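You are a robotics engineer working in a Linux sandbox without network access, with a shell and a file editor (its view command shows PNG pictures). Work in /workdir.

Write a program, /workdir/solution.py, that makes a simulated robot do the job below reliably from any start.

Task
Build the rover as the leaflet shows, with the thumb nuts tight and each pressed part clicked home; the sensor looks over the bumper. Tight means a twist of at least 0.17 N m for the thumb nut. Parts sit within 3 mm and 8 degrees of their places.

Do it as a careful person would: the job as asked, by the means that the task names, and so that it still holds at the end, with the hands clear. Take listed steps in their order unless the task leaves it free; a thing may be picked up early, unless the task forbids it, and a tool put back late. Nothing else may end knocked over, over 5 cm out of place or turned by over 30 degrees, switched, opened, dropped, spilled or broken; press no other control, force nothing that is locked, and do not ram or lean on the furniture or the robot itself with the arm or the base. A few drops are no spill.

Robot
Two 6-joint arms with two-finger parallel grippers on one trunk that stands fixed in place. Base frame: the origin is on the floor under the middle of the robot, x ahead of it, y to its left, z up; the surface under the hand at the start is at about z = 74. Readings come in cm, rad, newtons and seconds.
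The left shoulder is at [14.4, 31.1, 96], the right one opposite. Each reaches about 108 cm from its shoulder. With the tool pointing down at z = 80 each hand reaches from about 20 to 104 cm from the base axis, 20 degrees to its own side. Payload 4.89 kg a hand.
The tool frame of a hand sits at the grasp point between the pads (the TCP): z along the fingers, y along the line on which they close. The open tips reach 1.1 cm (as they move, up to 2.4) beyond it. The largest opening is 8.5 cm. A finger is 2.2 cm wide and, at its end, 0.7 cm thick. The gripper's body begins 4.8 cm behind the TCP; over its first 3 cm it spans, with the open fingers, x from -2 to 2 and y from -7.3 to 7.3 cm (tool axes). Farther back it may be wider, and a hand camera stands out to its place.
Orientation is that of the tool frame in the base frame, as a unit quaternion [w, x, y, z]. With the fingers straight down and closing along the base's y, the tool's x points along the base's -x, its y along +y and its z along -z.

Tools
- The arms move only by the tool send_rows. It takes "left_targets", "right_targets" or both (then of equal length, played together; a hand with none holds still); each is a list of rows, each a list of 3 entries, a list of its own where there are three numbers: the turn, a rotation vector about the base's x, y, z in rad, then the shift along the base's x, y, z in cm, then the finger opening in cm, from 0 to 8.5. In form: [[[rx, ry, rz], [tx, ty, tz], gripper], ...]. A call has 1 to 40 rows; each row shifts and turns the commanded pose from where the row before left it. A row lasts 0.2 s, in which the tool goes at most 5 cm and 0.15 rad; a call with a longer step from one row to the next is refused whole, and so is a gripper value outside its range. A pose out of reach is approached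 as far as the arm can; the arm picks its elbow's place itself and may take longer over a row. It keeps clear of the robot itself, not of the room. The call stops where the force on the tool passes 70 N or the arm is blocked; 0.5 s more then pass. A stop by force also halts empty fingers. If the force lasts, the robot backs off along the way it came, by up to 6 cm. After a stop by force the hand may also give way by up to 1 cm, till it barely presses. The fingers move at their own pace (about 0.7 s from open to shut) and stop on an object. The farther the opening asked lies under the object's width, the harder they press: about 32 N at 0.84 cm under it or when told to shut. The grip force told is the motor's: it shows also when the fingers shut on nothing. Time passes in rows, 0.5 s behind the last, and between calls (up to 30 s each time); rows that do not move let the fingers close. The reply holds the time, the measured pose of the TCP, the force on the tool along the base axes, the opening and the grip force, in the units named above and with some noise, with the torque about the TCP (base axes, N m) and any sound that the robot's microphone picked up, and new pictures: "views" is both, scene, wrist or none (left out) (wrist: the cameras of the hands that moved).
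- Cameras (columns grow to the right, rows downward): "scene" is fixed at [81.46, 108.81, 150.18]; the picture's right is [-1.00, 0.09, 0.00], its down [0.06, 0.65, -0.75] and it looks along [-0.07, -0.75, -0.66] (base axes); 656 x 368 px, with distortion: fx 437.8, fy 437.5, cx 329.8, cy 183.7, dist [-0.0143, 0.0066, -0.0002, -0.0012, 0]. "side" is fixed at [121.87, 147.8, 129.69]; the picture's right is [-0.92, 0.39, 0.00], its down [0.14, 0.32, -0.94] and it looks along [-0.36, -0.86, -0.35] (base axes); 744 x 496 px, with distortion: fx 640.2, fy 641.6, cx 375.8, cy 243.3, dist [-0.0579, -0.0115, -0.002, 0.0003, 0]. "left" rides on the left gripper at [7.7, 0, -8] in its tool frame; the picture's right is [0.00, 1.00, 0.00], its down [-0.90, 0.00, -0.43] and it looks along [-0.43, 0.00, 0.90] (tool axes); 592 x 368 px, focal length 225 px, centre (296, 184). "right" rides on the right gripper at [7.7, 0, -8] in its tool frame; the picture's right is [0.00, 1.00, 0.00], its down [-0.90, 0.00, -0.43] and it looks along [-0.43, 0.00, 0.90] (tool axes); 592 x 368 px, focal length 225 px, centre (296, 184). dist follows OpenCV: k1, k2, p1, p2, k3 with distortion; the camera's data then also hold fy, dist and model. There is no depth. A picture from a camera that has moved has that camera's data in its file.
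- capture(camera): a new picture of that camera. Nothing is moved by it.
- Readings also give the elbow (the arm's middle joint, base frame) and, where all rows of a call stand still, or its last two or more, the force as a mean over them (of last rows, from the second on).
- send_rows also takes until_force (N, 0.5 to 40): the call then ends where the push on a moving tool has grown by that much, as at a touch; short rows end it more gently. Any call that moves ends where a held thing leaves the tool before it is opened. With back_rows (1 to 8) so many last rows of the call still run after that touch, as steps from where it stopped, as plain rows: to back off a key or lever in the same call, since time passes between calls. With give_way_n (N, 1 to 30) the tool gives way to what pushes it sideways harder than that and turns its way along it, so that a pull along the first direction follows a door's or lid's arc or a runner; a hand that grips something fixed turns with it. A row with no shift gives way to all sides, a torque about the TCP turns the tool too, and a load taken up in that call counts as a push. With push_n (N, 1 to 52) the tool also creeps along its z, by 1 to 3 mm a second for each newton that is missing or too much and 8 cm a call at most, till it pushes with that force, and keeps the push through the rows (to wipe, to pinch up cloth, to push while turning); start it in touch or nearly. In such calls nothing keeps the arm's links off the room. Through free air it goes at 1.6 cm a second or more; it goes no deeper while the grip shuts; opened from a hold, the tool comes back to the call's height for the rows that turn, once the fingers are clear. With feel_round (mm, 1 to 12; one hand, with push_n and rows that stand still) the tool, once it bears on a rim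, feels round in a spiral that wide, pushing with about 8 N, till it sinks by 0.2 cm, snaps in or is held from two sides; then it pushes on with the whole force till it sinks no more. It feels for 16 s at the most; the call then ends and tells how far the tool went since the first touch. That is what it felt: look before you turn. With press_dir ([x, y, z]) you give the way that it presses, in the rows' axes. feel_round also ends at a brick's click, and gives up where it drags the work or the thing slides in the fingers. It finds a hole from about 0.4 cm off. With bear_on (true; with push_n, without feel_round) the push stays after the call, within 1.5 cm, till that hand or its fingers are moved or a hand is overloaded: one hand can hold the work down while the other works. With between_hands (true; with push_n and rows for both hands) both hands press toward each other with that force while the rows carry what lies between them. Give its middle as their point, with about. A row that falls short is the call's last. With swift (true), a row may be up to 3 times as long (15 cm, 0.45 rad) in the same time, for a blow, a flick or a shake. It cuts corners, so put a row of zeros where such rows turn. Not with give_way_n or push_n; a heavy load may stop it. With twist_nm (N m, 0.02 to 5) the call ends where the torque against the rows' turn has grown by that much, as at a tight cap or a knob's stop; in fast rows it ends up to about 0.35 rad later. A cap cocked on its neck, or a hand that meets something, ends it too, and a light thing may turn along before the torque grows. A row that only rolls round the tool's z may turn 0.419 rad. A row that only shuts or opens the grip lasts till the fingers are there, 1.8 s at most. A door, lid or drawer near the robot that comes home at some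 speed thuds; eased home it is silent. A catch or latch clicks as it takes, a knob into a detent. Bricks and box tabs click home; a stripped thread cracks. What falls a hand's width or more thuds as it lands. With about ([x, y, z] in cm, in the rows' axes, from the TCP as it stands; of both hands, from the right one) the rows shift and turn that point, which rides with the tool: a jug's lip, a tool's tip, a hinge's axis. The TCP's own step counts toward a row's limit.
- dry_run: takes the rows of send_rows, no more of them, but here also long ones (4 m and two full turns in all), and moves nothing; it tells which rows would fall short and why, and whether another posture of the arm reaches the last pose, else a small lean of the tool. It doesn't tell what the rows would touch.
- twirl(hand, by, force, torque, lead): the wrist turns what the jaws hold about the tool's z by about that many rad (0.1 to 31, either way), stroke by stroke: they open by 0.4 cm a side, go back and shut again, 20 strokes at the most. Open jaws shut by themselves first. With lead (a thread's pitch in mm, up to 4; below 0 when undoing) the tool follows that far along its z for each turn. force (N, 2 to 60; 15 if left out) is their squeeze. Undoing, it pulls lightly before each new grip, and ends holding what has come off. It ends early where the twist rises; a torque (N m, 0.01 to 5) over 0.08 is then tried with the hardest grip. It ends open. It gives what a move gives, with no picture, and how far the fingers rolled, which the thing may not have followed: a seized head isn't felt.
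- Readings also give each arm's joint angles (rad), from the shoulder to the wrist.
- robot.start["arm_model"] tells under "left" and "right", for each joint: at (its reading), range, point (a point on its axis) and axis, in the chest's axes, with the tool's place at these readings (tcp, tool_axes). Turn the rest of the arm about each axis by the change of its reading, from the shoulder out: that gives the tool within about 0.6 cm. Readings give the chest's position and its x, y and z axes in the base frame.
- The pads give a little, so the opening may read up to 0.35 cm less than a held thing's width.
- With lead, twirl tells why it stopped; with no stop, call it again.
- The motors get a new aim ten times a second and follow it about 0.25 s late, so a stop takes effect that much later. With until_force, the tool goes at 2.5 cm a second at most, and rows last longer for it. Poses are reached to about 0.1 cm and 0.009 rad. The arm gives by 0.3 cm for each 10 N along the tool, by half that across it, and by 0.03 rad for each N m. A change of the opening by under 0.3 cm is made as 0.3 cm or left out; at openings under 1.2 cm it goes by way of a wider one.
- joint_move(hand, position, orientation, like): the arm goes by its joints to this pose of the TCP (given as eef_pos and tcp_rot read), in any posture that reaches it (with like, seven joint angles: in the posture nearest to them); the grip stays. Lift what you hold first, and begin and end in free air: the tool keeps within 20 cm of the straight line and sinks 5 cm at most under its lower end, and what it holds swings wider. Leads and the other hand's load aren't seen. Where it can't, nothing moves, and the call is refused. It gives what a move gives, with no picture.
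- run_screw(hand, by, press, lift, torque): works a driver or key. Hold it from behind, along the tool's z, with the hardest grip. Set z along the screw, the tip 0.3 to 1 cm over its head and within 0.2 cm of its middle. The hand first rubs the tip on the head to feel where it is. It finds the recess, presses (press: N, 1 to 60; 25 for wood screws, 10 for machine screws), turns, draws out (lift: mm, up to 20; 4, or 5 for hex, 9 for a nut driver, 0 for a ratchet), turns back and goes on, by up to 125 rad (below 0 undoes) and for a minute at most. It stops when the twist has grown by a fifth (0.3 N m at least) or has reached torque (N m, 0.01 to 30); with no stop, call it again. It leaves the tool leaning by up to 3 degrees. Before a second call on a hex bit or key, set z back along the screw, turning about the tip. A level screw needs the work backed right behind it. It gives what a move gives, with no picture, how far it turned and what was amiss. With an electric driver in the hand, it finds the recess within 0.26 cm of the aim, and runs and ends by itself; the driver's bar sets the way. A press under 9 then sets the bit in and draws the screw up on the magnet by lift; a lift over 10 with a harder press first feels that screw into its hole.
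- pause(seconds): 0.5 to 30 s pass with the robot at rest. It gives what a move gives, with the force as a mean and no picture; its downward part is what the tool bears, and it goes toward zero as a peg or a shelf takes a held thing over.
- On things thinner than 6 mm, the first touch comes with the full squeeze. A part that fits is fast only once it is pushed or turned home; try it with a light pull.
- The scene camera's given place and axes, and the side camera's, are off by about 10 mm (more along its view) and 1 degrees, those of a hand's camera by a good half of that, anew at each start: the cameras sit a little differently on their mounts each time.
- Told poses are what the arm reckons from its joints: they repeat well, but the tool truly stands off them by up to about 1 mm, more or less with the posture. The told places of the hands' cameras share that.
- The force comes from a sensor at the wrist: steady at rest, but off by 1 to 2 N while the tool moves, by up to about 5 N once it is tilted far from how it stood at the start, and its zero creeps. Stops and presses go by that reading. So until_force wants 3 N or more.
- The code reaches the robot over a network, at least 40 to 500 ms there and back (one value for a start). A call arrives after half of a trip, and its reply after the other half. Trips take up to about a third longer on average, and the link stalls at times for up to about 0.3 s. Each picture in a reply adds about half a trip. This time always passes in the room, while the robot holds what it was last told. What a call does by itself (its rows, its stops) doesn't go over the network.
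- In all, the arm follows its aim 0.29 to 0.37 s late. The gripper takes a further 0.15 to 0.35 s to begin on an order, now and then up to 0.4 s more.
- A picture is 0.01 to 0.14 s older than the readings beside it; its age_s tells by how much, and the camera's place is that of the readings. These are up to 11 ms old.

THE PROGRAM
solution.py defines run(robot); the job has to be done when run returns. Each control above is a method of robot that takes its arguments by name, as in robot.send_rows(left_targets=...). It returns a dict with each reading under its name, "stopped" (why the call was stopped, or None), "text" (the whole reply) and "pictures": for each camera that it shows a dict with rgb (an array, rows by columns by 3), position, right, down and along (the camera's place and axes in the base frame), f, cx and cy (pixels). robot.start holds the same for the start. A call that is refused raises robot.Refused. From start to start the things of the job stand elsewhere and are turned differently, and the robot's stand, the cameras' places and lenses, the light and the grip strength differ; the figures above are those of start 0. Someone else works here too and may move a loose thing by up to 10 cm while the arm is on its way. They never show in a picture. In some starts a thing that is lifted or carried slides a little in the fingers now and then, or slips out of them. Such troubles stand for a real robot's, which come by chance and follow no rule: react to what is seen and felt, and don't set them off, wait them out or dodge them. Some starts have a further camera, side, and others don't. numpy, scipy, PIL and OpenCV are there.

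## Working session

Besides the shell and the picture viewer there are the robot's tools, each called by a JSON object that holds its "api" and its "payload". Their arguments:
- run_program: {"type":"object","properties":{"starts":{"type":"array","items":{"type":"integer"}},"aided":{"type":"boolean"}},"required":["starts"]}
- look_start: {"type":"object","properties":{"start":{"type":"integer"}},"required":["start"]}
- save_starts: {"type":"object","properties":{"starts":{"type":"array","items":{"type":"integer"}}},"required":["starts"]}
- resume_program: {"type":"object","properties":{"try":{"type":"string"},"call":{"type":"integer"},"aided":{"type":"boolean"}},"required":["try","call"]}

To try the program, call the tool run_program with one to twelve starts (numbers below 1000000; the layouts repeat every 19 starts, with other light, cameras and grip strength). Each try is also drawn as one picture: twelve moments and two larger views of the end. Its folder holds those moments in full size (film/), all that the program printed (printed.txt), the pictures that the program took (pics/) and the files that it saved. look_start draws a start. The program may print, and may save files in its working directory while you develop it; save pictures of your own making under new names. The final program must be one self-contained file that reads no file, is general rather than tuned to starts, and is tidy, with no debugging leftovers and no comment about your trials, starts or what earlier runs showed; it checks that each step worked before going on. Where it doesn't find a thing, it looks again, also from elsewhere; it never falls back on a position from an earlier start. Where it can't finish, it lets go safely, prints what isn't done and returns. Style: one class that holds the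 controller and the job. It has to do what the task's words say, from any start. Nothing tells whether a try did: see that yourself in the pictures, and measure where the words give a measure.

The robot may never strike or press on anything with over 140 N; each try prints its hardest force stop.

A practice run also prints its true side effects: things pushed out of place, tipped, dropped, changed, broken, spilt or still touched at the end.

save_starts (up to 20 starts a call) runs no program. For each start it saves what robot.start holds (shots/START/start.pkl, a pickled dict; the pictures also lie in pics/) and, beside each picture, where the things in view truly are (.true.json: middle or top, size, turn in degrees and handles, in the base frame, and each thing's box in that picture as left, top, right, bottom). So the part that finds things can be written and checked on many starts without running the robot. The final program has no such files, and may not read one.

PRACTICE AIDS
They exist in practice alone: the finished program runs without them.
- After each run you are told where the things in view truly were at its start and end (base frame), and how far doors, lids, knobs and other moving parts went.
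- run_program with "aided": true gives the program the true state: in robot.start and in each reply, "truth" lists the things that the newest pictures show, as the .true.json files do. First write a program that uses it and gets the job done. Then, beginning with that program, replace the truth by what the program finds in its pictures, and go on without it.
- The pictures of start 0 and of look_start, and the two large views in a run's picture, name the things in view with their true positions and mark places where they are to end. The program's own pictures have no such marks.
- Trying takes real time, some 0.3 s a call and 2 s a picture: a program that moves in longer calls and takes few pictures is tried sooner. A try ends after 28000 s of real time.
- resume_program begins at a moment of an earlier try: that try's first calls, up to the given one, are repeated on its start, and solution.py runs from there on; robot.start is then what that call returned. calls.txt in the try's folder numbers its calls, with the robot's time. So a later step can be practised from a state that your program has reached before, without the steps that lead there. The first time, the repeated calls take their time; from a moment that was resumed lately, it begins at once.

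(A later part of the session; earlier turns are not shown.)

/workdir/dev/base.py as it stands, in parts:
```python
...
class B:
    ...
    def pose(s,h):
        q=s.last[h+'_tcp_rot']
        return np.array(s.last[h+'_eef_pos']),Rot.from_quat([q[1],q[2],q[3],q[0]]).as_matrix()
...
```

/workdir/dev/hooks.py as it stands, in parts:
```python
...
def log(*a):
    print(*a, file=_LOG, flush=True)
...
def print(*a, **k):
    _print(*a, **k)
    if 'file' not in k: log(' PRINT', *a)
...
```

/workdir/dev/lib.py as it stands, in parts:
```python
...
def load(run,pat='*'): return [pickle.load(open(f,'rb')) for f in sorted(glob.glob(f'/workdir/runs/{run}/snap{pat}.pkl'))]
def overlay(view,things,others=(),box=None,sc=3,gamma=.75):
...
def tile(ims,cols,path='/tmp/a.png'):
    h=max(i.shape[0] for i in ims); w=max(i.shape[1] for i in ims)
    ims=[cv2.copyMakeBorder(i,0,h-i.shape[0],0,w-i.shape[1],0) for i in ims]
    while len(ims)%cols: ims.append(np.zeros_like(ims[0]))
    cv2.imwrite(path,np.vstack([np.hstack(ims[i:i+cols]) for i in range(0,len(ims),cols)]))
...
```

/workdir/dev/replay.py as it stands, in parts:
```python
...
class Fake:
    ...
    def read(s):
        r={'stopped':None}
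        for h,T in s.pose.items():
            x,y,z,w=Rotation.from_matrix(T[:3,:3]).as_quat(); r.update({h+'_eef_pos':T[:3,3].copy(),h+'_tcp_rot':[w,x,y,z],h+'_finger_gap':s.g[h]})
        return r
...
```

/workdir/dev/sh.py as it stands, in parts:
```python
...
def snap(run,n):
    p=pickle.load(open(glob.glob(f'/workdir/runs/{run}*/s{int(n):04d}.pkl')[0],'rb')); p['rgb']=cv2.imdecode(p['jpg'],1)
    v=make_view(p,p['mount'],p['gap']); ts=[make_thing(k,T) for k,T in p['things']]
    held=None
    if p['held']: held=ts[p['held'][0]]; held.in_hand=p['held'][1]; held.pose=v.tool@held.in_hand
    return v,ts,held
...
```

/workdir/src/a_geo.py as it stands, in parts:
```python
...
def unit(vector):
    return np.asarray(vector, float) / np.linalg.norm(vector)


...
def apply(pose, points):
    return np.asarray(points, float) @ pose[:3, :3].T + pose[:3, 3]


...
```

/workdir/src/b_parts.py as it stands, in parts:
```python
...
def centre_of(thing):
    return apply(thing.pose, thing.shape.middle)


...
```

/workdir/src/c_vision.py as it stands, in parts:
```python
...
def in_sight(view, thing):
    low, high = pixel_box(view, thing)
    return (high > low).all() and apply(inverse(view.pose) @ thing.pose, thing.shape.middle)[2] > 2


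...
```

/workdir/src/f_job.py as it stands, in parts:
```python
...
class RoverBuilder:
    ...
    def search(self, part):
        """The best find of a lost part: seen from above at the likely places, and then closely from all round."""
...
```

```bash
cd /workdir && dev/ev 041_start301 04 50; grep -n -B14 -A3 "STOP.*row 9\|PRINT Setback: the left" runs/041_start301/log.txt | sed -E 's/ +/ /g; s/M\[.*\] g/g/' | cut -c1-150 | head -60
```

```text
 == 04_wheel after call 136
 pick wheel at [109.0 50.9 77.6] up1.0 w1.8 lean35
#139 pick wheel at [108.1 51.1 77.6] up1.0 w5.6 lean29
#142 pick wheel at [109.0 50.9 77.6] up1.0 w1.8 lean35
#152 SETDOWN wheel [89.0 43.4 76.8] lost False lean 0
#152 pick wheel at [89.0 43.4 76.8] up1.0 w5.6 lean0
#159 INJECT wheel bias 0.17
#171 INJECT wheel bias 0.17
#178 INJECT wheel bias 0.17
#189 SITS wheel True sup0.4 d [0.0 0.0 0.0] r[-0.4 -0.9 0.7] fast False
#198 SITS wheel True sup0.4 d [0.0 -0.0 0.1] r[-0. 0.4 -0.] fast True
#198 == 05_wheel after call 198
#198 pick wheel at [111.1 56.0 77.6] up1.0 w1.8 lean45
#201 pick wheel at [110.3 56.2 77.6] up1.0 w1.8 lean45
#204 pick wheel at [109.6 56.5 77.6] up1.0 w1.8 lean40
#214 the left hand was stopped: stopped in row 9 (left hand): the force on the tool changed by as much as was asked; the commanded
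#219 the left hand was stopped: stopped in row 9 (left hand): the force on the tool changed by as much as was asked; the commanded
#224 SETDOWN wheel [76.9 43.5 76.8] lost False lean 0
#248 FOUND wheel [77.9 43.4 76.8] up[-0. 0. 1.] like0.7 TRUE [78.0, 43.4, 76.8] tilt 90
#248 pick wheel at [77.9 43.4 76.8] up1.0 w5.6 lean0
#251 INJECT wheel bias 0.0
#265 SITS wheel True sup0.7 d [0.0 -0.0 0.0] r[-1.2 0.6 0.2] fast False
#272 SITS wheel True sup0.5 d [0.0 0.0 0.1] r[-0.2 0.2 -0.] fast True
#272 == 06_bumper after call 272
#272 pick bumper at [88.4 55.6 74.] up1.0 w2.2 lean0
0.1 #295 SITS bumper True sup0.7 d [-0.0 0.0 -0.0] r[-0.1 0.4 -0.] fast True
#295 == 07_battery after call 295
#295 pick battery at [100.3 59.8 74.] up1.0 w7.0 lean15
#305 SETDOWN battery [88.9 49.5 75.1] lost False lean 16
#305 pick battery at [88.9 49.5 74.] up1.0 w7.0 lean0
-0.0 #326 SITS battery True sup0.6 d [-0. -0.0 -0.0] r[-1.3 0. -0.4] fast False
#326 == 08_spacer after call 326
#326 pick spacer at [55.6 27.2 74.] up1.0 w1.6 lean0
-0.0 #344 SITS spacer True sup0.6 d [0.0 -0.0 0.0] r[0.2 0.1 0.] fast False
#344 == 09_spacer after call 344
#344 pick spacer at [66.2 36.1 74.] up1.0 w1.6 lean0
-0.0 #361 SITS spacer True sup0.5 d [0. -0.0 0.0] r[0.3 0. -0.] fast False
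#361 == 10_spacer after call 361
#361 pick spacer at [64.9 28.2 74.] up1.0 w1.6 lean0
-0.0 #379 SITS spacer True sup0.6 d [0.0 -0. 0.0] r[0.1 0.1 0.] fast False
#379 == 11_deck after call 379
#379 pick deck at [70.6 17.7 75.6] up1.0 w1.2 lean0
#384 INJECT deck 12.3 from its place, z 85.3
#384 the deck slipped out of the fingers.
#402 SITS deck False sup0.0 d [-0.0 -0.0 -0.0] r[-0.3 0.3 -0.] fast False
#419 FOUND deck [76.9 20.5 75.9] up[0.2 -0.0 0.9] like0.7 TRUE [76.9, 20.5, 75.9] tilt 11
#419 pick deck at [76.8 20.3 75.2] up0.9 w1.2 lean2
#431 SETDOWN deck [82.8 10.3 74.7] lost False lean 10
#453 FOUND deck [82.9 10.3 74.7] up[0. -0. 1.] like0.8 TRUE [82.9, 10.3, 74.7] tilt 0
#453 pick deck at [82.9 10.3 74.] up1.0 w1.2 lean0
306- #205 t485.7 send_ l n1 [0. 0. 0.] -> [105.41, 57.88, 82.75] F[ 2.3 -3.1 -1.1] g3.16/0.0 
307- #206 t486.9 send_ l n1 [ 0.12 -0.11 -0.1 ] -> [105.48, 57.84, 82.68] F[ 1.5 -2.9 -0.7] g3.16/0.1 
308- #207 look
309- shows wheel True sup0.59 d [ 0.01 -0.02 -0. ] r[0. 0. 0.9]
310- #208 t489.1 send_ l n1 [ 0.62 -0.24 -0.77] -> [106.15, 57.55, 81.9] F[ 1.4 -3. -1.7] g3.16/0.1 
311- #209 t491.8 send_ l n8 [ 2.16 -0.64 -2.68] {'until_force': 8} -> [108.27, 56.86, 79.25] F[ 1.7 -2.6 -1. ] g3.16/0.1 
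312- #210 t493.6 send_ l n1 [0. 0. 0.] -> [108.26, 56.87, 79.23] F[ 2. -2.8 -0.9] g1.79/36.9 
313- #211 t495.3 send_ l n3 [0. 0. 3.] -> [108.27, 56.91, 82.19] F[ 0.7 -3.3 -1.2] g1.79/36.6 
314- #212 look
315- load wheel d [-0.01 0.06 -0. ] r[-0. -0. 0.4] true[-1.22 -0.06 1. ] 
316- #213 t500.4 send_ l n10 [-19.43 -13.49 1.7 ] -> [88.9, 43.43, 83.92] F[-0.8 -0.1 -0.7] g1.79/36.8 
317- #214 look
318- load wheel d [ 0. 0. -0.] r[ 0. 0. -0.] true[-1.21 -0.06 1.09] 
319- #215 t504.4 send_ l n9 [ 0. -0. -4.2] {'until_force': 8} -> [88.9, 43.42, 79.99] F[-0.4 -0.8 0.6] g1.79/36.8 STOP the force on the tool changed b
320: PRINT Setback: the left hand was stopped: stopped in row 9 (left hand): the force on the tool changed by as much as was asked; the commanded pose
321- #216 t507.4 send_ l n6 [-0.03 0.02 5. ] {'until_force': 15} -> [88.88, 43.4, 84.92] F[-0.5 -0.6 -0.6] g1.79/37.0 
322- #217 look
323- load wheel d [ 0. 0. -0.] r[ 0. 0. -0.1] true[-1.14 -0.05 1.06] 
324- #218 t510.8 send_ l n3 [-6. 3.06 -0.96] -> [82.91, 46.46, 83.99] F[-0.4 -0.3 -0.8] g1.79/36.9 
325- #219 look
326- load wheel d [ 0. -0. -0.] r[-0. 0. 0.] true[-1.16 -0.04 0.99] 
327- #220 t514.7 send_ l n9 [ 0. 0. -4.2] {'until_force': 8} -> [82.94, 46.49, 80.01] F[-0.4 0. 0.1] g1.79/36.9 STOP the force on the tool changed by 
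328: PRINT Setback: the left hand was stopped: stopped in row 9 (left hand): the force on the tool changed by as much as was asked; the commanded pose
329- #221 t517.8 send_ l n5 [ 0.03 -0.01 5. ] {'until_force': 15} -> [82.99, 46.52, 85.01] F[-0.5 -0.7 -0.7] g1.79/36.9 
330- #222 look
331- load wheel d [ 0. 0. -0.] r[ 0. -0. -0.] true[-1.16 -0.09 1.01] 
```

```bash
cd /workdir && grep -n -B14 -A22 "'pop'" runs/041_start305/log.txt | sed -E 's/ +/ /g; s/M\[.*\] g/g/' | cut -c1-170; for s in 300 302 303 304 305 306 307 308 309 313 314 301; do echo "-- $s"; sed -n '/^== 11/,$p' runs/041_start$s/log.txt | grep -E "INJECT|FOUND|SETDOWN|WAYOUT" | sed -E 's/ +/ /g' | cut -c1-120; done
```

```text
164- #106 t204.8 send_ l n3 [0. 0. 3.] -> [92.86, 48.37, 81.17] F[-0.2 0.9 0. ] g4.2/40.1 
165- #107 t206.4 send_ l n3 [0. 0. 5.85] -> [92.8, 48.37, 87.05] F[-0.1 0.7 -0.2] g4.2/39.9 
166- #108 t209.1 send_ l n10 [-13.15 -20.28 0. ] -> [79.77, 28.09, 86.96] F[-0.6 0.6 0. ] g4.2/39.9 
167- #109 t210.2 send_ l n2 [ 0. 0. -4.03] -> [79.65, 28.03, 83.02] F[-0.8 0.3 1. ] g4.2/40.4 
168- #110 t211.4 send_ l n3 [ 0. 0. -1.5] -> [79.7, 28.05, 81.52] F[0.1 0.5 0.8] g4.2/39.4 
169- #111 look
170- load clip d [-0.01 -0.02 0.02] r[-0. -0. 0.2] true[-0.08 -0.05 -0.01] 
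171- track True sup0.57 d [-0.01 -0.03 -0. ] r[ 0. -0. -0.] 
172- #112 t212.9 send_ l n1 [-0.03 0.04 0.02] -> [79.7, 28.05, 81.53] F[0.2 1. 0.8] g4.2/39.8 
173- #113 t215.8 send_ l n12 [ 0. 0. -2.24] {'until_force': 5} -> [79.66, 28.12, 79.76] F[-0.4 0.6 2.2] g4.2/39.0 STOP : the force on the tool changed by as much as was a
174- sink clip 0.07
175- #114 t217.5 send_ l n5 [0 0 0] {'push_n': 20} -> [79.67, 28.08, 79.64] F[-6.1 -0.8 20. ] g4.2/39.8 {'heard': 'snap'} 
176- #115 t219.2 send_ l n5 [0 0 0] {'push_n': 7} -> [79.67, 28.08, 79.64] F[-2.7 -1.3 7.9] g4.2/39.6 
177- #116 t220.4 send_ l n3 [0 0 0] {'push_n': 1} -> [79.66, 28.08, 79.65] F[ 0.2 0.4 -1. ] g4.2/39.9 
178: #117 t222.1 send_ l n1 [0. 0. 0.] -> [79.67, 28.07, 79.73] F[-0.3 0.3 0.7] g4.88/0.1 {'heard': 'pop'} 
179- #118 t223.5 send_ l n4 [ 0.01 -0.04 4.58] -> [79.68, 28.05, 84.28] F[-0.2 0.3 0.1] g4.88/0.1 
180- #119 look
181- track True sup0.61 d [ 0.04 0. -0. ] r[ 0. -0. 0.2] 
182- SITS clip True sup0.80 d [0. 0.04 0.07] r[-0. 0. -0.1] fast False
183- FINGERTIPS
184- #120 t225.2 send_ l n1 [0. 0. 0.77] -> [79.66, 28.06, 85.09] F[-0.7 0.8 1. ] g4.88/0.1 
185- #121 t226.9 send_ l n5 [-0.08 0.05 0. ] -> [79.57, 28.1, 85.01] F[-1. 0.8 0.7] g4.88/0.1 
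186- #122 t227.7 send_ l n1 [ 0. 0. -0.98] -> [79.58, 28.11, 84.04] F[-0.4 0.4 0.4] g4.88/0.0 
187- #123 t229.4 send_ l n1 [0. 0. 0.] -> [79.58, 28.11, 84.04] F[-0.3 0.6 0.6] g0.0/32.4 
188- #124 t232.8 send_ l n14 [ 0. 0. -3.5] {'until_force': 5} -> [79.61, 28.08, 81.0] F[-0.1 0.6 1.1] g0.0/30.0 STOP : the force on the tool changed by as much as was ask
189- #125 t234.5 send_ l n5 [0 0 0] {'push_n': 30} -> [79.6, 28.09, 80.86] F[-8.7 1.8 30.5] g0.0/29.8 {'heard': 'snap'} 
190- #126 t236.1 send_ l n5 [0 0 0] {'push_n': 7} -> [79.61, 28.09, 80.87] F[-2. 0.8 6.5] g0.0/29.5 
191- #127 t237.4 send_ l n3 [0 0 0] {'push_n': 1} -> [79.6, 28.09, 80.88] F[-0.1 0.8 0.8] g0.0/32.3 
192- #128 t238.6 send_ l n3 [-0.01 0.01 3.14] -> [79.58, 28.11, 84.03] F[-0.1 0.7 0.1] g0.0/32.0 
193- #129 look
194- track True sup0.54 d [-0.01 0.02 -0. ] r[ 0. -0. 0.2] 
195- SITS clip True sup0.59 d [-0. 0. -0.05] r[0.1 0.3 0.1] fast True
196-== 04_wheel after call 129 cpu 65 wall 544
197- pick wheel at [107.22 48.36 77.62] up1.00 w5.6 lean40 spare1.4 roll-0.5
198- #130 t242.0 send_ l n1 [0. 0. 0.] -> [79.57, 28.11, 84.04] F[-0.2 0.5 0.3] g6.88/0.1 
199- #131 t244.6 send_ l n8 [25.11 17.97 -1.02] -> [104.66, 46.17, 83.07] F[0.7 3.5 2.1] g6.88/0.1 
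200- #132 t245.5 send_ l n1 [ 0. 0. -1.32] -> [104.72, 46.08, 81.73] F[0.5 3. 0.9] g6.88/0.0 
-- 300
 INJECT deck 0.0 from its place, z 85.8
 FOUND deck [77.42 19.33 80.42] up[ 0.07 -0.25 0.97] like0.82 TRUE [77.5, 19.3, 80.4] tilt 15
 SETDOWN deck [89.02 34.44 74.73] lost False lean 1
 FOUND deck [88.92 34.49 74.73] up[ 0. -0. 1.] like0.84 TRUE [89.0, 34.4, 74.7] tilt 0
 INJECT deck 9.1 from its place, z 85.3
 FOUND deck [89.93 32.97 74.73] up[0. 0. 1.] like0.84 TRUE [90.0, 32.9, 74.7] tilt 0
-- 302
 INJECT deck 15.5 from its place, z 85.0
 FOUND deck [69.4 20.02 76.34] up[-0. -0. 1.] like0.90 TRUE [69.4, 20.0, 76.3] tilt 0
 INJECT deck 6.4 from its place, z 85.4
 FOUND deck [78.02 20.34 77.92] up[-0.32 -0.19 0.93] like0.85 TRUE [78.0, 20.3, 78.0] tilt 22
 SETDOWN deck [70.78 37.48 74.73] lost False lean 14
 FOUND deck [70.72 37.45 74.74] up[ 0. -0. 1.] like0.85 TRUE [70.7, 37.4, 74.7] tilt 0
-- 303
 INJECT deck 9.4 from its place, z 85.3
 FOUND deck [71.09 19.11 78.36] up[-0.37 -0. 0.93] like0.81 TRUE [71.0, 19.1, 78.4] tilt 22
 SETDOWN deck [77. 43.64 74.73] lost False lean 20
 FOUND deck [77.06 43.64 74.73] up[-0. -0. 1.] like0.77 TRUE [77.0, 43.6, 74.7] tilt 0
 INJECT deck 17.7 from its place, z 85.0
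 FOUND deck [77.04 43.62 74.73] up[-0. -0. 1.] like0.75 TRUE [77.0, 43.6, 74.7] tilt 0
-- 304
 INJECT deck 8.6 from its place, z 85.5
 FOUND deck [75.88 20. 75.69] up[ 0.16 -0. 0.99] like0.83 TRUE [75.9, 19.9, 75.7] tilt 10
 INJECT deck 2.4 from its place, z 87.0
 FOUND deck [82.21 31.08 81.53] up[-0.24 -0.1 0.97] like0.85 TRUE [82.2, 31.0, 81.5] tilt 15
 SETDOWN deck [88.94 49.53 74.73] lost False lean 15
 FOUND deck [88.89 49.58 74.74] up[-0. -0. 1.] like0.90 TRUE [88.9, 49.5, 74.7] tilt 0
-- 305
 INJECT deck 4.9 from its place, z 85.6
 FOUND deck [79.27 20.63 78. ] up[-0.02 -0.41 0.91] like0.88 TRUE [79.3, 20.6, 78.0] tilt 24
 SETDOWN deck [64.86 31.39 74.73] lost False lean 1
 FOUND deck [64.82 31.43 74.74] up[ 0. -0. 1.] like0.83 TRUE [64.9, 31.4, 74.7] tilt 0
 INJECT deck 10.9 from its place, z 85.4
 FOUND deck [68.33 30.57 75.47] up[-0.13 -0. 0.99] like0.84 TRUE [68.4, 30.5, 75.5] tilt 7
-- 306
 INJECT deck 8.6 from its place, z 85.4
 FOUND deck [80.48 19.22 76.31] up[0. 0. 1.] like0.84 TRUE [80.5, 19.2, 76.3] tilt 1
 INJECT deck 0.4 from its place, z 85.8
 FOUND deck [85.09 28.48 80.89] up[0.02 0.15 0.99] like0.86 TRUE [85.1, 28.5, 80.9] tilt 8
-- 307
 INJECT deck 12.3 from its place, z 85.1
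 FOUND deck [71.27 20.29 76.36] up[0. 0. 1.] like0.83 TRUE [71.3, 20.4, 76.3] tilt 0
 INJECT deck 7.2 from its place, z 85.3
 FOUND deck [76.61 20.76 77.84] up[-0.1 -0.34 0.94] like0.77 TRUE [76.7, 20.8, 77.9] tilt 21
 SETDOWN deck [89.01 46.6 74.73] lost False lean 5
 FOUND deck [88.94 46.49 74.73] up[0. 0. 1.] like0.86 TRUE [89.0, 46.6, 74.7] tilt 0
-- 308
 INJECT deck 15.0 from its place, z 85.1
 FOUND deck [70.99 13.86 76.32] up[ 0. -0. 1.] like0.84 TRUE [71.0, 13.8, 76.3] tilt 0
 INJECT deck 14.4 from its place, z 85.0
 FOUND deck [71.57 14.64 76.36] up[ 0. -0. 1.] like0.82 TRUE [71.6, 14.6, 76.3] tilt 0
-- 309
 INJECT deck 13.9 from its place, z 85.1
 FOUND deck [72.87 19.5 76.33] up[ 0. -0. 1.] like0.75 TRUE [72.9, 19.6, 76.3] tilt 0
 INJECT deck 8.1 from its place, z 85.3
 FOUND deck [74.32 20.84 76.04] up[0.22 0.01 0.98] like0.75 TRUE [74.3, 20.9, 76.0] tilt 12
 SETDOWN deck [61.81 28.43 74.73] lost False lean 10
 FOUND deck [61.82 28.4 74.74] up[0. 0. 1.] like0.81 TRUE [61.8, 28.4, 74.7] tilt 0
-- 313
 INJECT deck 9.1 from its place, z 85.4
 FOUND deck [75.73 15.78 76.22] up[0.12 0.11 0.99] like0.74 TRUE [75.8, 15.8, 76.3] tilt 10
 INJECT deck 0.0 from its place, z 87.0
 FOUND deck [83.43 24.57 81.53] up[-0.25 -0.06 0.97] like0.76 TRUE [83.5, 24.5, 81.6] tilt 15
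 SETDOWN deck [76.95 43.53 74.73] lost False lean 17
 FOUND deck [76.9 43.61 74.74] up[-0. 0. 1.] like0.77 TRUE [77.0, 43.6, 74.7] tilt 0
-- 314
 INJECT deck 5.1 from its place, z 85.5
 FOUND deck [77.75 20.94 77.68] up[-0.15 -0.28 0.95] like0.81 TRUE [77.8, 21.0, 77.8] tilt 19
 SETDOWN deck [86.02 13.34 74.73] lost False lean 5
 FOUND deck [86. 13.34 74.73] up[0. 0. 1.] like0.87 TRUE [86.0, 13.4, 74.7] tilt 0
 INJECT deck 1.7 from its place, z 85.8
 FOUND deck [81.96 27.94 81.12] up[-0.04 0.14 0.99] like0.85 TRUE [82.0, 28.0, 81.1] tilt 8
-- 301
 INJECT deck 12.3 from its place, z 85.3
 FOUND deck [76.92 20.5 75.94] up[ 0.2 -0.01 0.98] like0.75 TRUE [76.9, 20.5, 75.9] tilt 11
 SETDOWN deck [82.88 10.32 74.73] lost False lean 10
 FOUND deck [82.91 10.3 74.74] up[ 0. -0. 1.] like0.83 TRUE [82.9, 10.3, 74.7] tilt 0
 INJECT deck 19.2 from its place, z 85.0
 FOUND deck [82.89 10.35 74.74] up[0. 0. 1.] like0.85 TRUE [82.9, 10.4, 74.7] tilt 0
```

```bash
cd /workdir && grep -n -E "shows wheel|pick wheel" runs/041_start301/log.txt | cut -c1-140; cat dev/sh.py; grep -h "shows wheel" runs/03[359]*/log.txt runs/041*/log.txt | python3 -c "
import sys,re,numpy as np
v=np.array([[float(x) for x in re.findall(r'-?\d+\.\d*',l)[:3]] for l in sys.stdin]); d=np.hypot(v[:,1],v[:,2]); print(len(v),np.percentile(d,[50,90,97,99,100])); print(v[d>.3])"
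```

```text
205: pick wheel at [109.07  50.92  77.62] up1.00 w1.8 lean35 spare1.6 roll0.5
209: shows wheel True sup0.66 d [ 0.04 -0.97 -0.  ] r[-0.  -0.   0.6]
210: pick wheel at [108.14  51.19  77.62] up1.00 w5.6 lean29 spare1.3 roll-1.1
214: shows wheel True sup0.72 d [-0.06  0.96  0.  ] r[-0.   0.  -1.1]
215: pick wheel at [109.07  50.95  77.62] up1.00 w1.8 lean35 spare1.5 roll0.5
219: shows wheel True sup0.57 d [ 0.04 -0.05  0.  ] r[-0.  -0.   0.8]
234: pick wheel at [89.06 43.4  76.8 ] up1.00 w5.6 lean0 spare9.5 roll-1.4
238: shows wheel True sup0.52 d [-0.02  0.13 -0.  ] r[-0.   0.   0.4]
295: pick wheel at [111.19  56.09  77.62] up1.00 w1.8 lean45 spare1.1 roll0.5
299: shows wheel True sup0.70 d [-0.07  0.83  0.  ] r[ 0.  -0.   0.1]
300: pick wheel at [110.38  56.28  77.62] up1.00 w1.8 lean45 spare1.9 roll0.5
304: shows wheel True sup0.57 d [0.01 0.78 0.  ] r[ 0. -0.  1.]
305: pick wheel at [109.65  56.54  77.62] up1.00 w1.8 lean40 spare1.3 roll0.5
309: shows wheel True sup0.59 d [ 0.01 -0.02 -0.  ] r[0.  0.  0.9]
365: pick wheel at [77.97 43.42 76.8 ] up1.00 w5.6 lean0 spare20.7 roll-1.4
369: shows wheel True sup0.46 d [0.07 0.01 0.  ] r[-0.  0.  1.]
# sh.py run call... [box=margin|x0,y0,x1,y1] [sc=..] [only=kind,kind] : snapshots with model overlay
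import sys,os; sys.path.insert(0,'/workdir/dev'); os.environ.setdefault('PARTS','a b c d e')
from lib import *
def snap(run,n):
    p=pickle.load(open(glob.glob(f'/workdir/runs/{run}*/s{int(n):04d}.pkl')[0],'rb')); p['rgb']=cv2.imdecode(p['jpg'],1)
    v=make_view(p,p['mount'],p['gap']); ts=[make_thing(k,T) for k,T in p['things']]
    held=None
    if p['held']: held=ts[p['held'][0]]; held.in_hand=p['held'][1]; held.pose=v.tool@held.in_hand
    return v,ts,held
if __name__=='__main__':
    o=dict(a.split('=') for a in sys.argv[2:] if '=' in a); ims=[]
    for a in [a for a in sys.argv[2:] if '=' not in a]:
        run,n=a.split(':') if ':' in a else (sys.argv[1],a)
        v,ts,held=snap(run,n)
        only=[t for t in ts if in_sight(v,t) and ('only' not in o or t.kind in o['only'].split(','))]
        im=overlay(v,only,ts,tuple(map(int,o['box'].split(','))) if 'box' in o else None,float(o.get('sc',1)))
        cv2.putText(im,a,(4,14),0,.5,(0,255,255),1); ims.append(im)
    tile(ims,int(o.get('cols',2)))
202 [0.10367968 0.41412495 0.5114603  0.83241775 0.97082439]
[[ 0.72  0.02 -0.3 ]
 [ 0.64  0.04  0.51]
 [ 0.77 -0.05  0.46]
 [ 0.76  0.01 -0.41]
 [ 0.73  0.    0.36]
 [ 0.81 -0.01  0.43]
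 [ 0.78 -0.08  0.44]
 [ 0.68  0.15  0.36]
 [ 0.73 -0.03 -0.45]
 [ 0.76  0.01 -0.3 ]
 [ 0.67 -0.06 -0.53]
 [ 0.56  0.18  0.32]
 [ 0.76  0.12 -0.41]
 [ 0.73 -0.08  0.32]
 [ 0.62  0.06  0.44]
 [ 0.66  0.07  0.37]
 [ 0.74  0.05 -0.36]
 [ 0.79  0.02 -0.43]
 [ 0.76 -0.01 -0.37]
 [ 0.63  0.01  0.37]
 [ 0.79  0.04 -0.44]
 [ 0.74  0.02  0.38]
 [ 0.75 -0.01  0.37]
 [ 0.69 -0.04 -0.4 ]
 [ 0.69  0.09 -0.5 ]
 [ 0.62  0.01 -0.44]
 [ 0.75 -0.03  0.76]
 [ 0.6   0.04 -0.38]
 [ 0.68  0.05 -0.35]
 [ 0.74  0.03 -0.4 ]
 [ 0.77 -0.06  0.38]
 [ 0.75 -0.04 -0.48]
 [ 0.61  0.09  0.37]
 [ 0.66  0.04 -0.97]
 [ 0.72 -0.06  0.96]
 [ 0.7  -0.07  0.83]
 [ 0.57  0.01  0.78]
 [ 0.74  0.08 -0.37]
 [ 0.71 -0.02 -0.39]
 [ 0.66 -0.02  0.36]
 [ 0.76  0.03 -0.35]
 [ 0.72  0.04 -0.41]
 [ 0.81 -0.06  0.43]
 [ 0.71 -0.04 -0.49]
 [ 0.72  0.14 -0.39]
 [ 0.72  0.05  0.3 ]]
```

```bash
cd /workdir && cat > /tmp/t301.py <<'E'
import os; os.environ['PARTS']='a b c d f'
exec(open('/workdir/dev/sh.py').read().split("if __name__")[0])
ims=[]
for n in (139,142,145,201,204,207):
    v,ts,held=snap('041_start301',n)
    ws=[t for t in ts if t.kind in('wheel','rack')]
    ims.append(overlay(v,[t for t in ws if in_sight(v,t)],ts,(170,110,430,368),sc=2.2))
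tile(ims,3)
E
grep -n "look" runs/041_start301/log.txt | sed -n '/#139/,/#212/p' | tr '\n' ' '; python3 /tmp/t301.py
```

```text
208:  #139 look 213:  #142 look 218:  #145 look 224:  #150 look 227:  #152 look 237:  #159 look 248:  #168 look 253:  #171 look 259:  #175 look 264:  #178 look 270:  #182 look 275:  #185 look 280:  #189 look 291:  #198 look 298:  #201 look 303:  #204 look 308:  #207 look 314:  #212 look 
```

View /tmp/a.png

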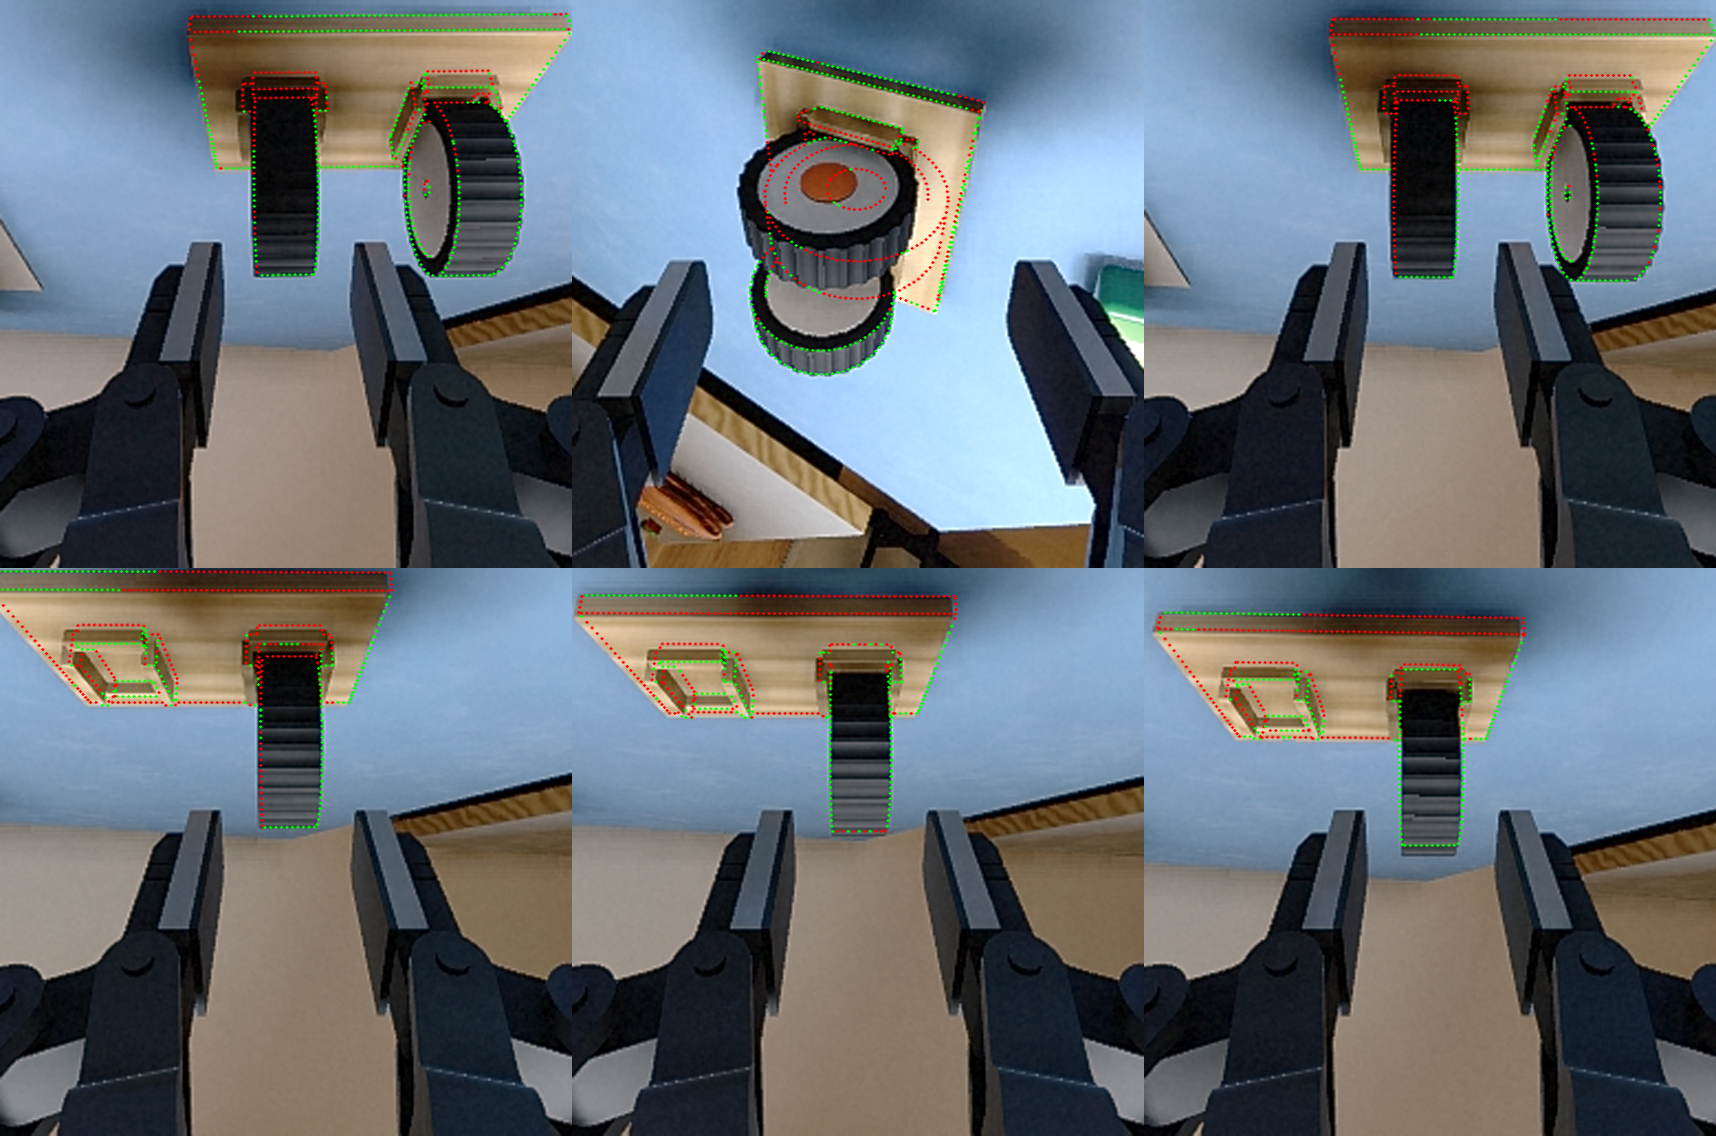

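```bash
cd /workdir && cat > /tmp/t4.py <<'E'
import os; os.environ['PARTS']='a b c d f'
exec(open('/workdir/dev/sh.py').read().split("if __name__")[0])
import re
for d in sorted(glob.glob('/workdir/runs/041_start*')):
    L=open(d+'/log.txt').read().split('\n')
    for i,l in enumerate(L):
        if l.startswith(' shows wheel'):
            n=int(re.search(r'#(\d+)',L[i-1]).group(1)); p=pickle.load(open(f'{d}/s{n:04d}.pkl','rb'))
            v,ts,_=snap(os.path.basename(d),n)
            w=min([t for t in ts if t.kind=='wheel'],key=lambda t:np.linalg.norm(centre_of(t)-apply(v.tool,[0,0,6.])))
            tr=min([np.array(x['centre']) for x in p['truth'] if x['name']=='rover wheel'],key=lambda c:np.linalg.norm(c-centre_of(w)))
            dd=[float(x) for x in re.findall(r'-?\d+\.\d*',l)[1:3]]
            e=(tr-w.pose[:3,3])@w.pose[:3,:3]; ray=unit(w.pose[:3,3]-v.pose[:3,3])@w.pose[:3,0]
            print(d[-3:],n,f'z{w.pose[2,3]:.1f} facing {abs(ray):.2f} before {e[:2].round(2)} after {(e[:2]-dd).round(2)}')
E
python3 /tmp/t4.py
```

```text
300 139 z77.6 facing 0.83 before [0.06 0.06] after [0.08 0.04]
300 153 z76.8 facing 0.50 before [ 0.07 -0.2 ] after [0.05 0.01]
300 181 z77.6 facing 0.94 before [0.01 0.31] after [-0.08 -0.06]
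300 195 z76.8 facing 0.50 before [0.09 0.2 ] after [0.05 0.01]
300 258 z76.8 facing 0.51 before [ 0.07 -0.08] after [ 0.05 -0.09]
300 321 z76.8 facing 0.50 before [0.09 0.01] after [0.06 0.03]
300 385 z76.8 facing 0.51 before [ 0.12 -0.04] after [ 0.12 -0.04]
300 448 z76.8 facing 0.49 before [0.06 0.01] after [ 0.06 -0.02]
301 139 z77.6 facing 0.02 before [ 0.04 -0.06] after [0.   0.91]
301 142 z77.6 facing 0.71 before [0.01 0.91] after [ 0.07 -0.05]
301 145 z77.6 facing 0.01 before [ 0.07 -0.05] after [ 0.03 -0.  ]
301 159 z76.8 facing 0.50 before [0.   0.14] after [0.02 0.01]
301 201 z77.6 facing 0.03 before [ 0.02 -0.01] after [ 0.09 -0.84]
301 204 z77.6 facing 0.02 before [ 0.09 -0.84] after [ 0.08 -1.62]
301 207 z77.6 facing 0.02 before [ 0.04 -1.61] after [ 0.03 -1.59]
301 251 z76.8 facing 0.50 before [-0.02 -0.03] after [-0.09 -0.04]
302 134 z77.6 facing 0.91 before [0.02 0.03] after [0.07 0.08]
302 148 z76.8 facing 0.51 before [ 0.13 -0.35] after [0.05 0.02]
302 178 z77.6 facing 0.94 before [-0.01 -0.05] after [-0.14 -0.04]
302 192 z76.8 facing 0.51 before [-0.05 -0.27] after [ 0.02 -0.04]
303 123 z77.6 facing 0.81 before [ 0.09 -0.07] after [ 0.16 -0.08]
303 137 z76.8 facing 0.48 before [ 0.04 -0.36] after [0.06 0.03]
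303 165 z77.6 facing 0.81 before [-0.06  0.04] after [-0.1   0.06]
303 179 z76.8 facing 0.48 before [-0.04  0.38] after [-0.02  0.02]
304 116 z77.6 facing 0.89 before [0.05 0.03] after [0.12 0.04]
304 130 z76.8 facing 0.47 before [ 0.03 -0.27] after [-0.    0.08]
304 160 z77.6 facing 0.92 before [-0.01 -0.13] after [-0.03 -0.09]
304 174 z76.8 facing 0.46 before [-0.04  0.17] after [-0.01 -0.11]
305 133 z77.6 facing 0.92 before [0.06 0.03] after [0.08 0.03]
305 147 z76.8 facing 0.45 before [ 0.01 -0.42] after [-0.03 -0.01]
305 175 z77.6 facing 0.91 before [0.04 0.34] after [ 0.1  -0.09]
305 189 z76.8 facing 0.46 before [ 0.06 -0.  ] after [ 0.08 -0.02]
306 123 z77.6 facing 0.79 before [-0.    0.02] after [0.04 0.05]
306 137 z76.8 facing 0.47 before [ 0.03 -0.14] after [0.06 0.02]
306 181 z77.6 facing 0.80 before [0.   0.02] after [ 0.08 -0.05]
306 195 z76.8 facing 0.47 before [-0.03 -0.11] after [-0.07 -0.04]
307 126 z77.6 facing 0.89 before [-0.05 -0.08] after [-0.03 -0.09]
307 140 z76.8 facing 0.46 before [ 0.09 -0.32] after [ 0.11 -0.06]
307 175 z77.6 facing 0.92 before [0.06 0.04] after [0.04 0.08]
307 189 z76.8 facing 0.45 before [-0.03 -0.06] after [-0.02  0.17]
308 151 z77.6 facing 0.80 before [0.04 0.07] after [0.02 0.08]
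308 165 z76.8 facing 0.46 before [-0.04 -0.41] after [0.   0.08]
308 195 z77.6 facing 0.93 before [-0.   -0.05] after [-0.09 -0.03]
308 209 z76.8 facing 0.46 before [ 0.1 -0.4] after [-0.04 -0.01]
309 167 z77.6 facing 0.80 before [ 0.03 -0.07] after [ 0.08 -0.08]
309 181 z76.8 facing 0.48 before [ 0.04 -0.34] after [ 0.03 -0.06]
309 209 z77.6 facing 0.89 before [0.01 0.09] after [-0.05  0.08]
309 223 z76.8 facing 0.47 before [-0.01  0.07] after [-0.02  0.11]
313 165 z77.6 facing 0.79 before [0.01 0.06] after [0.05 0.04]
313 179 z76.8 facing 0.46 before [ 0.01 -0.11] after [0.1  0.02]
313 223 z77.6 facing 0.84 before [ 0.08 -0.08] after [ 0.11 -0.1 ]
313 237 z76.8 facing 0.46 before [ 0.01 -0.02] after [-0.03 -0.06]
314 176 z77.6 facing 0.91 before [ 0.   -0.02] after [ 0.01 -0.03]
314 190 z76.8 facing 0.51 before [-0.   -0.28] after [ 0.07 -0.  ]
314 218 z77.6 facing 0.94 before [ 0.07 -0.02] after [ 0.03 -0.01]
314 232 z76.8 facing 0.50 before [0.06 0.28] after [ 0.01 -0.02]
```

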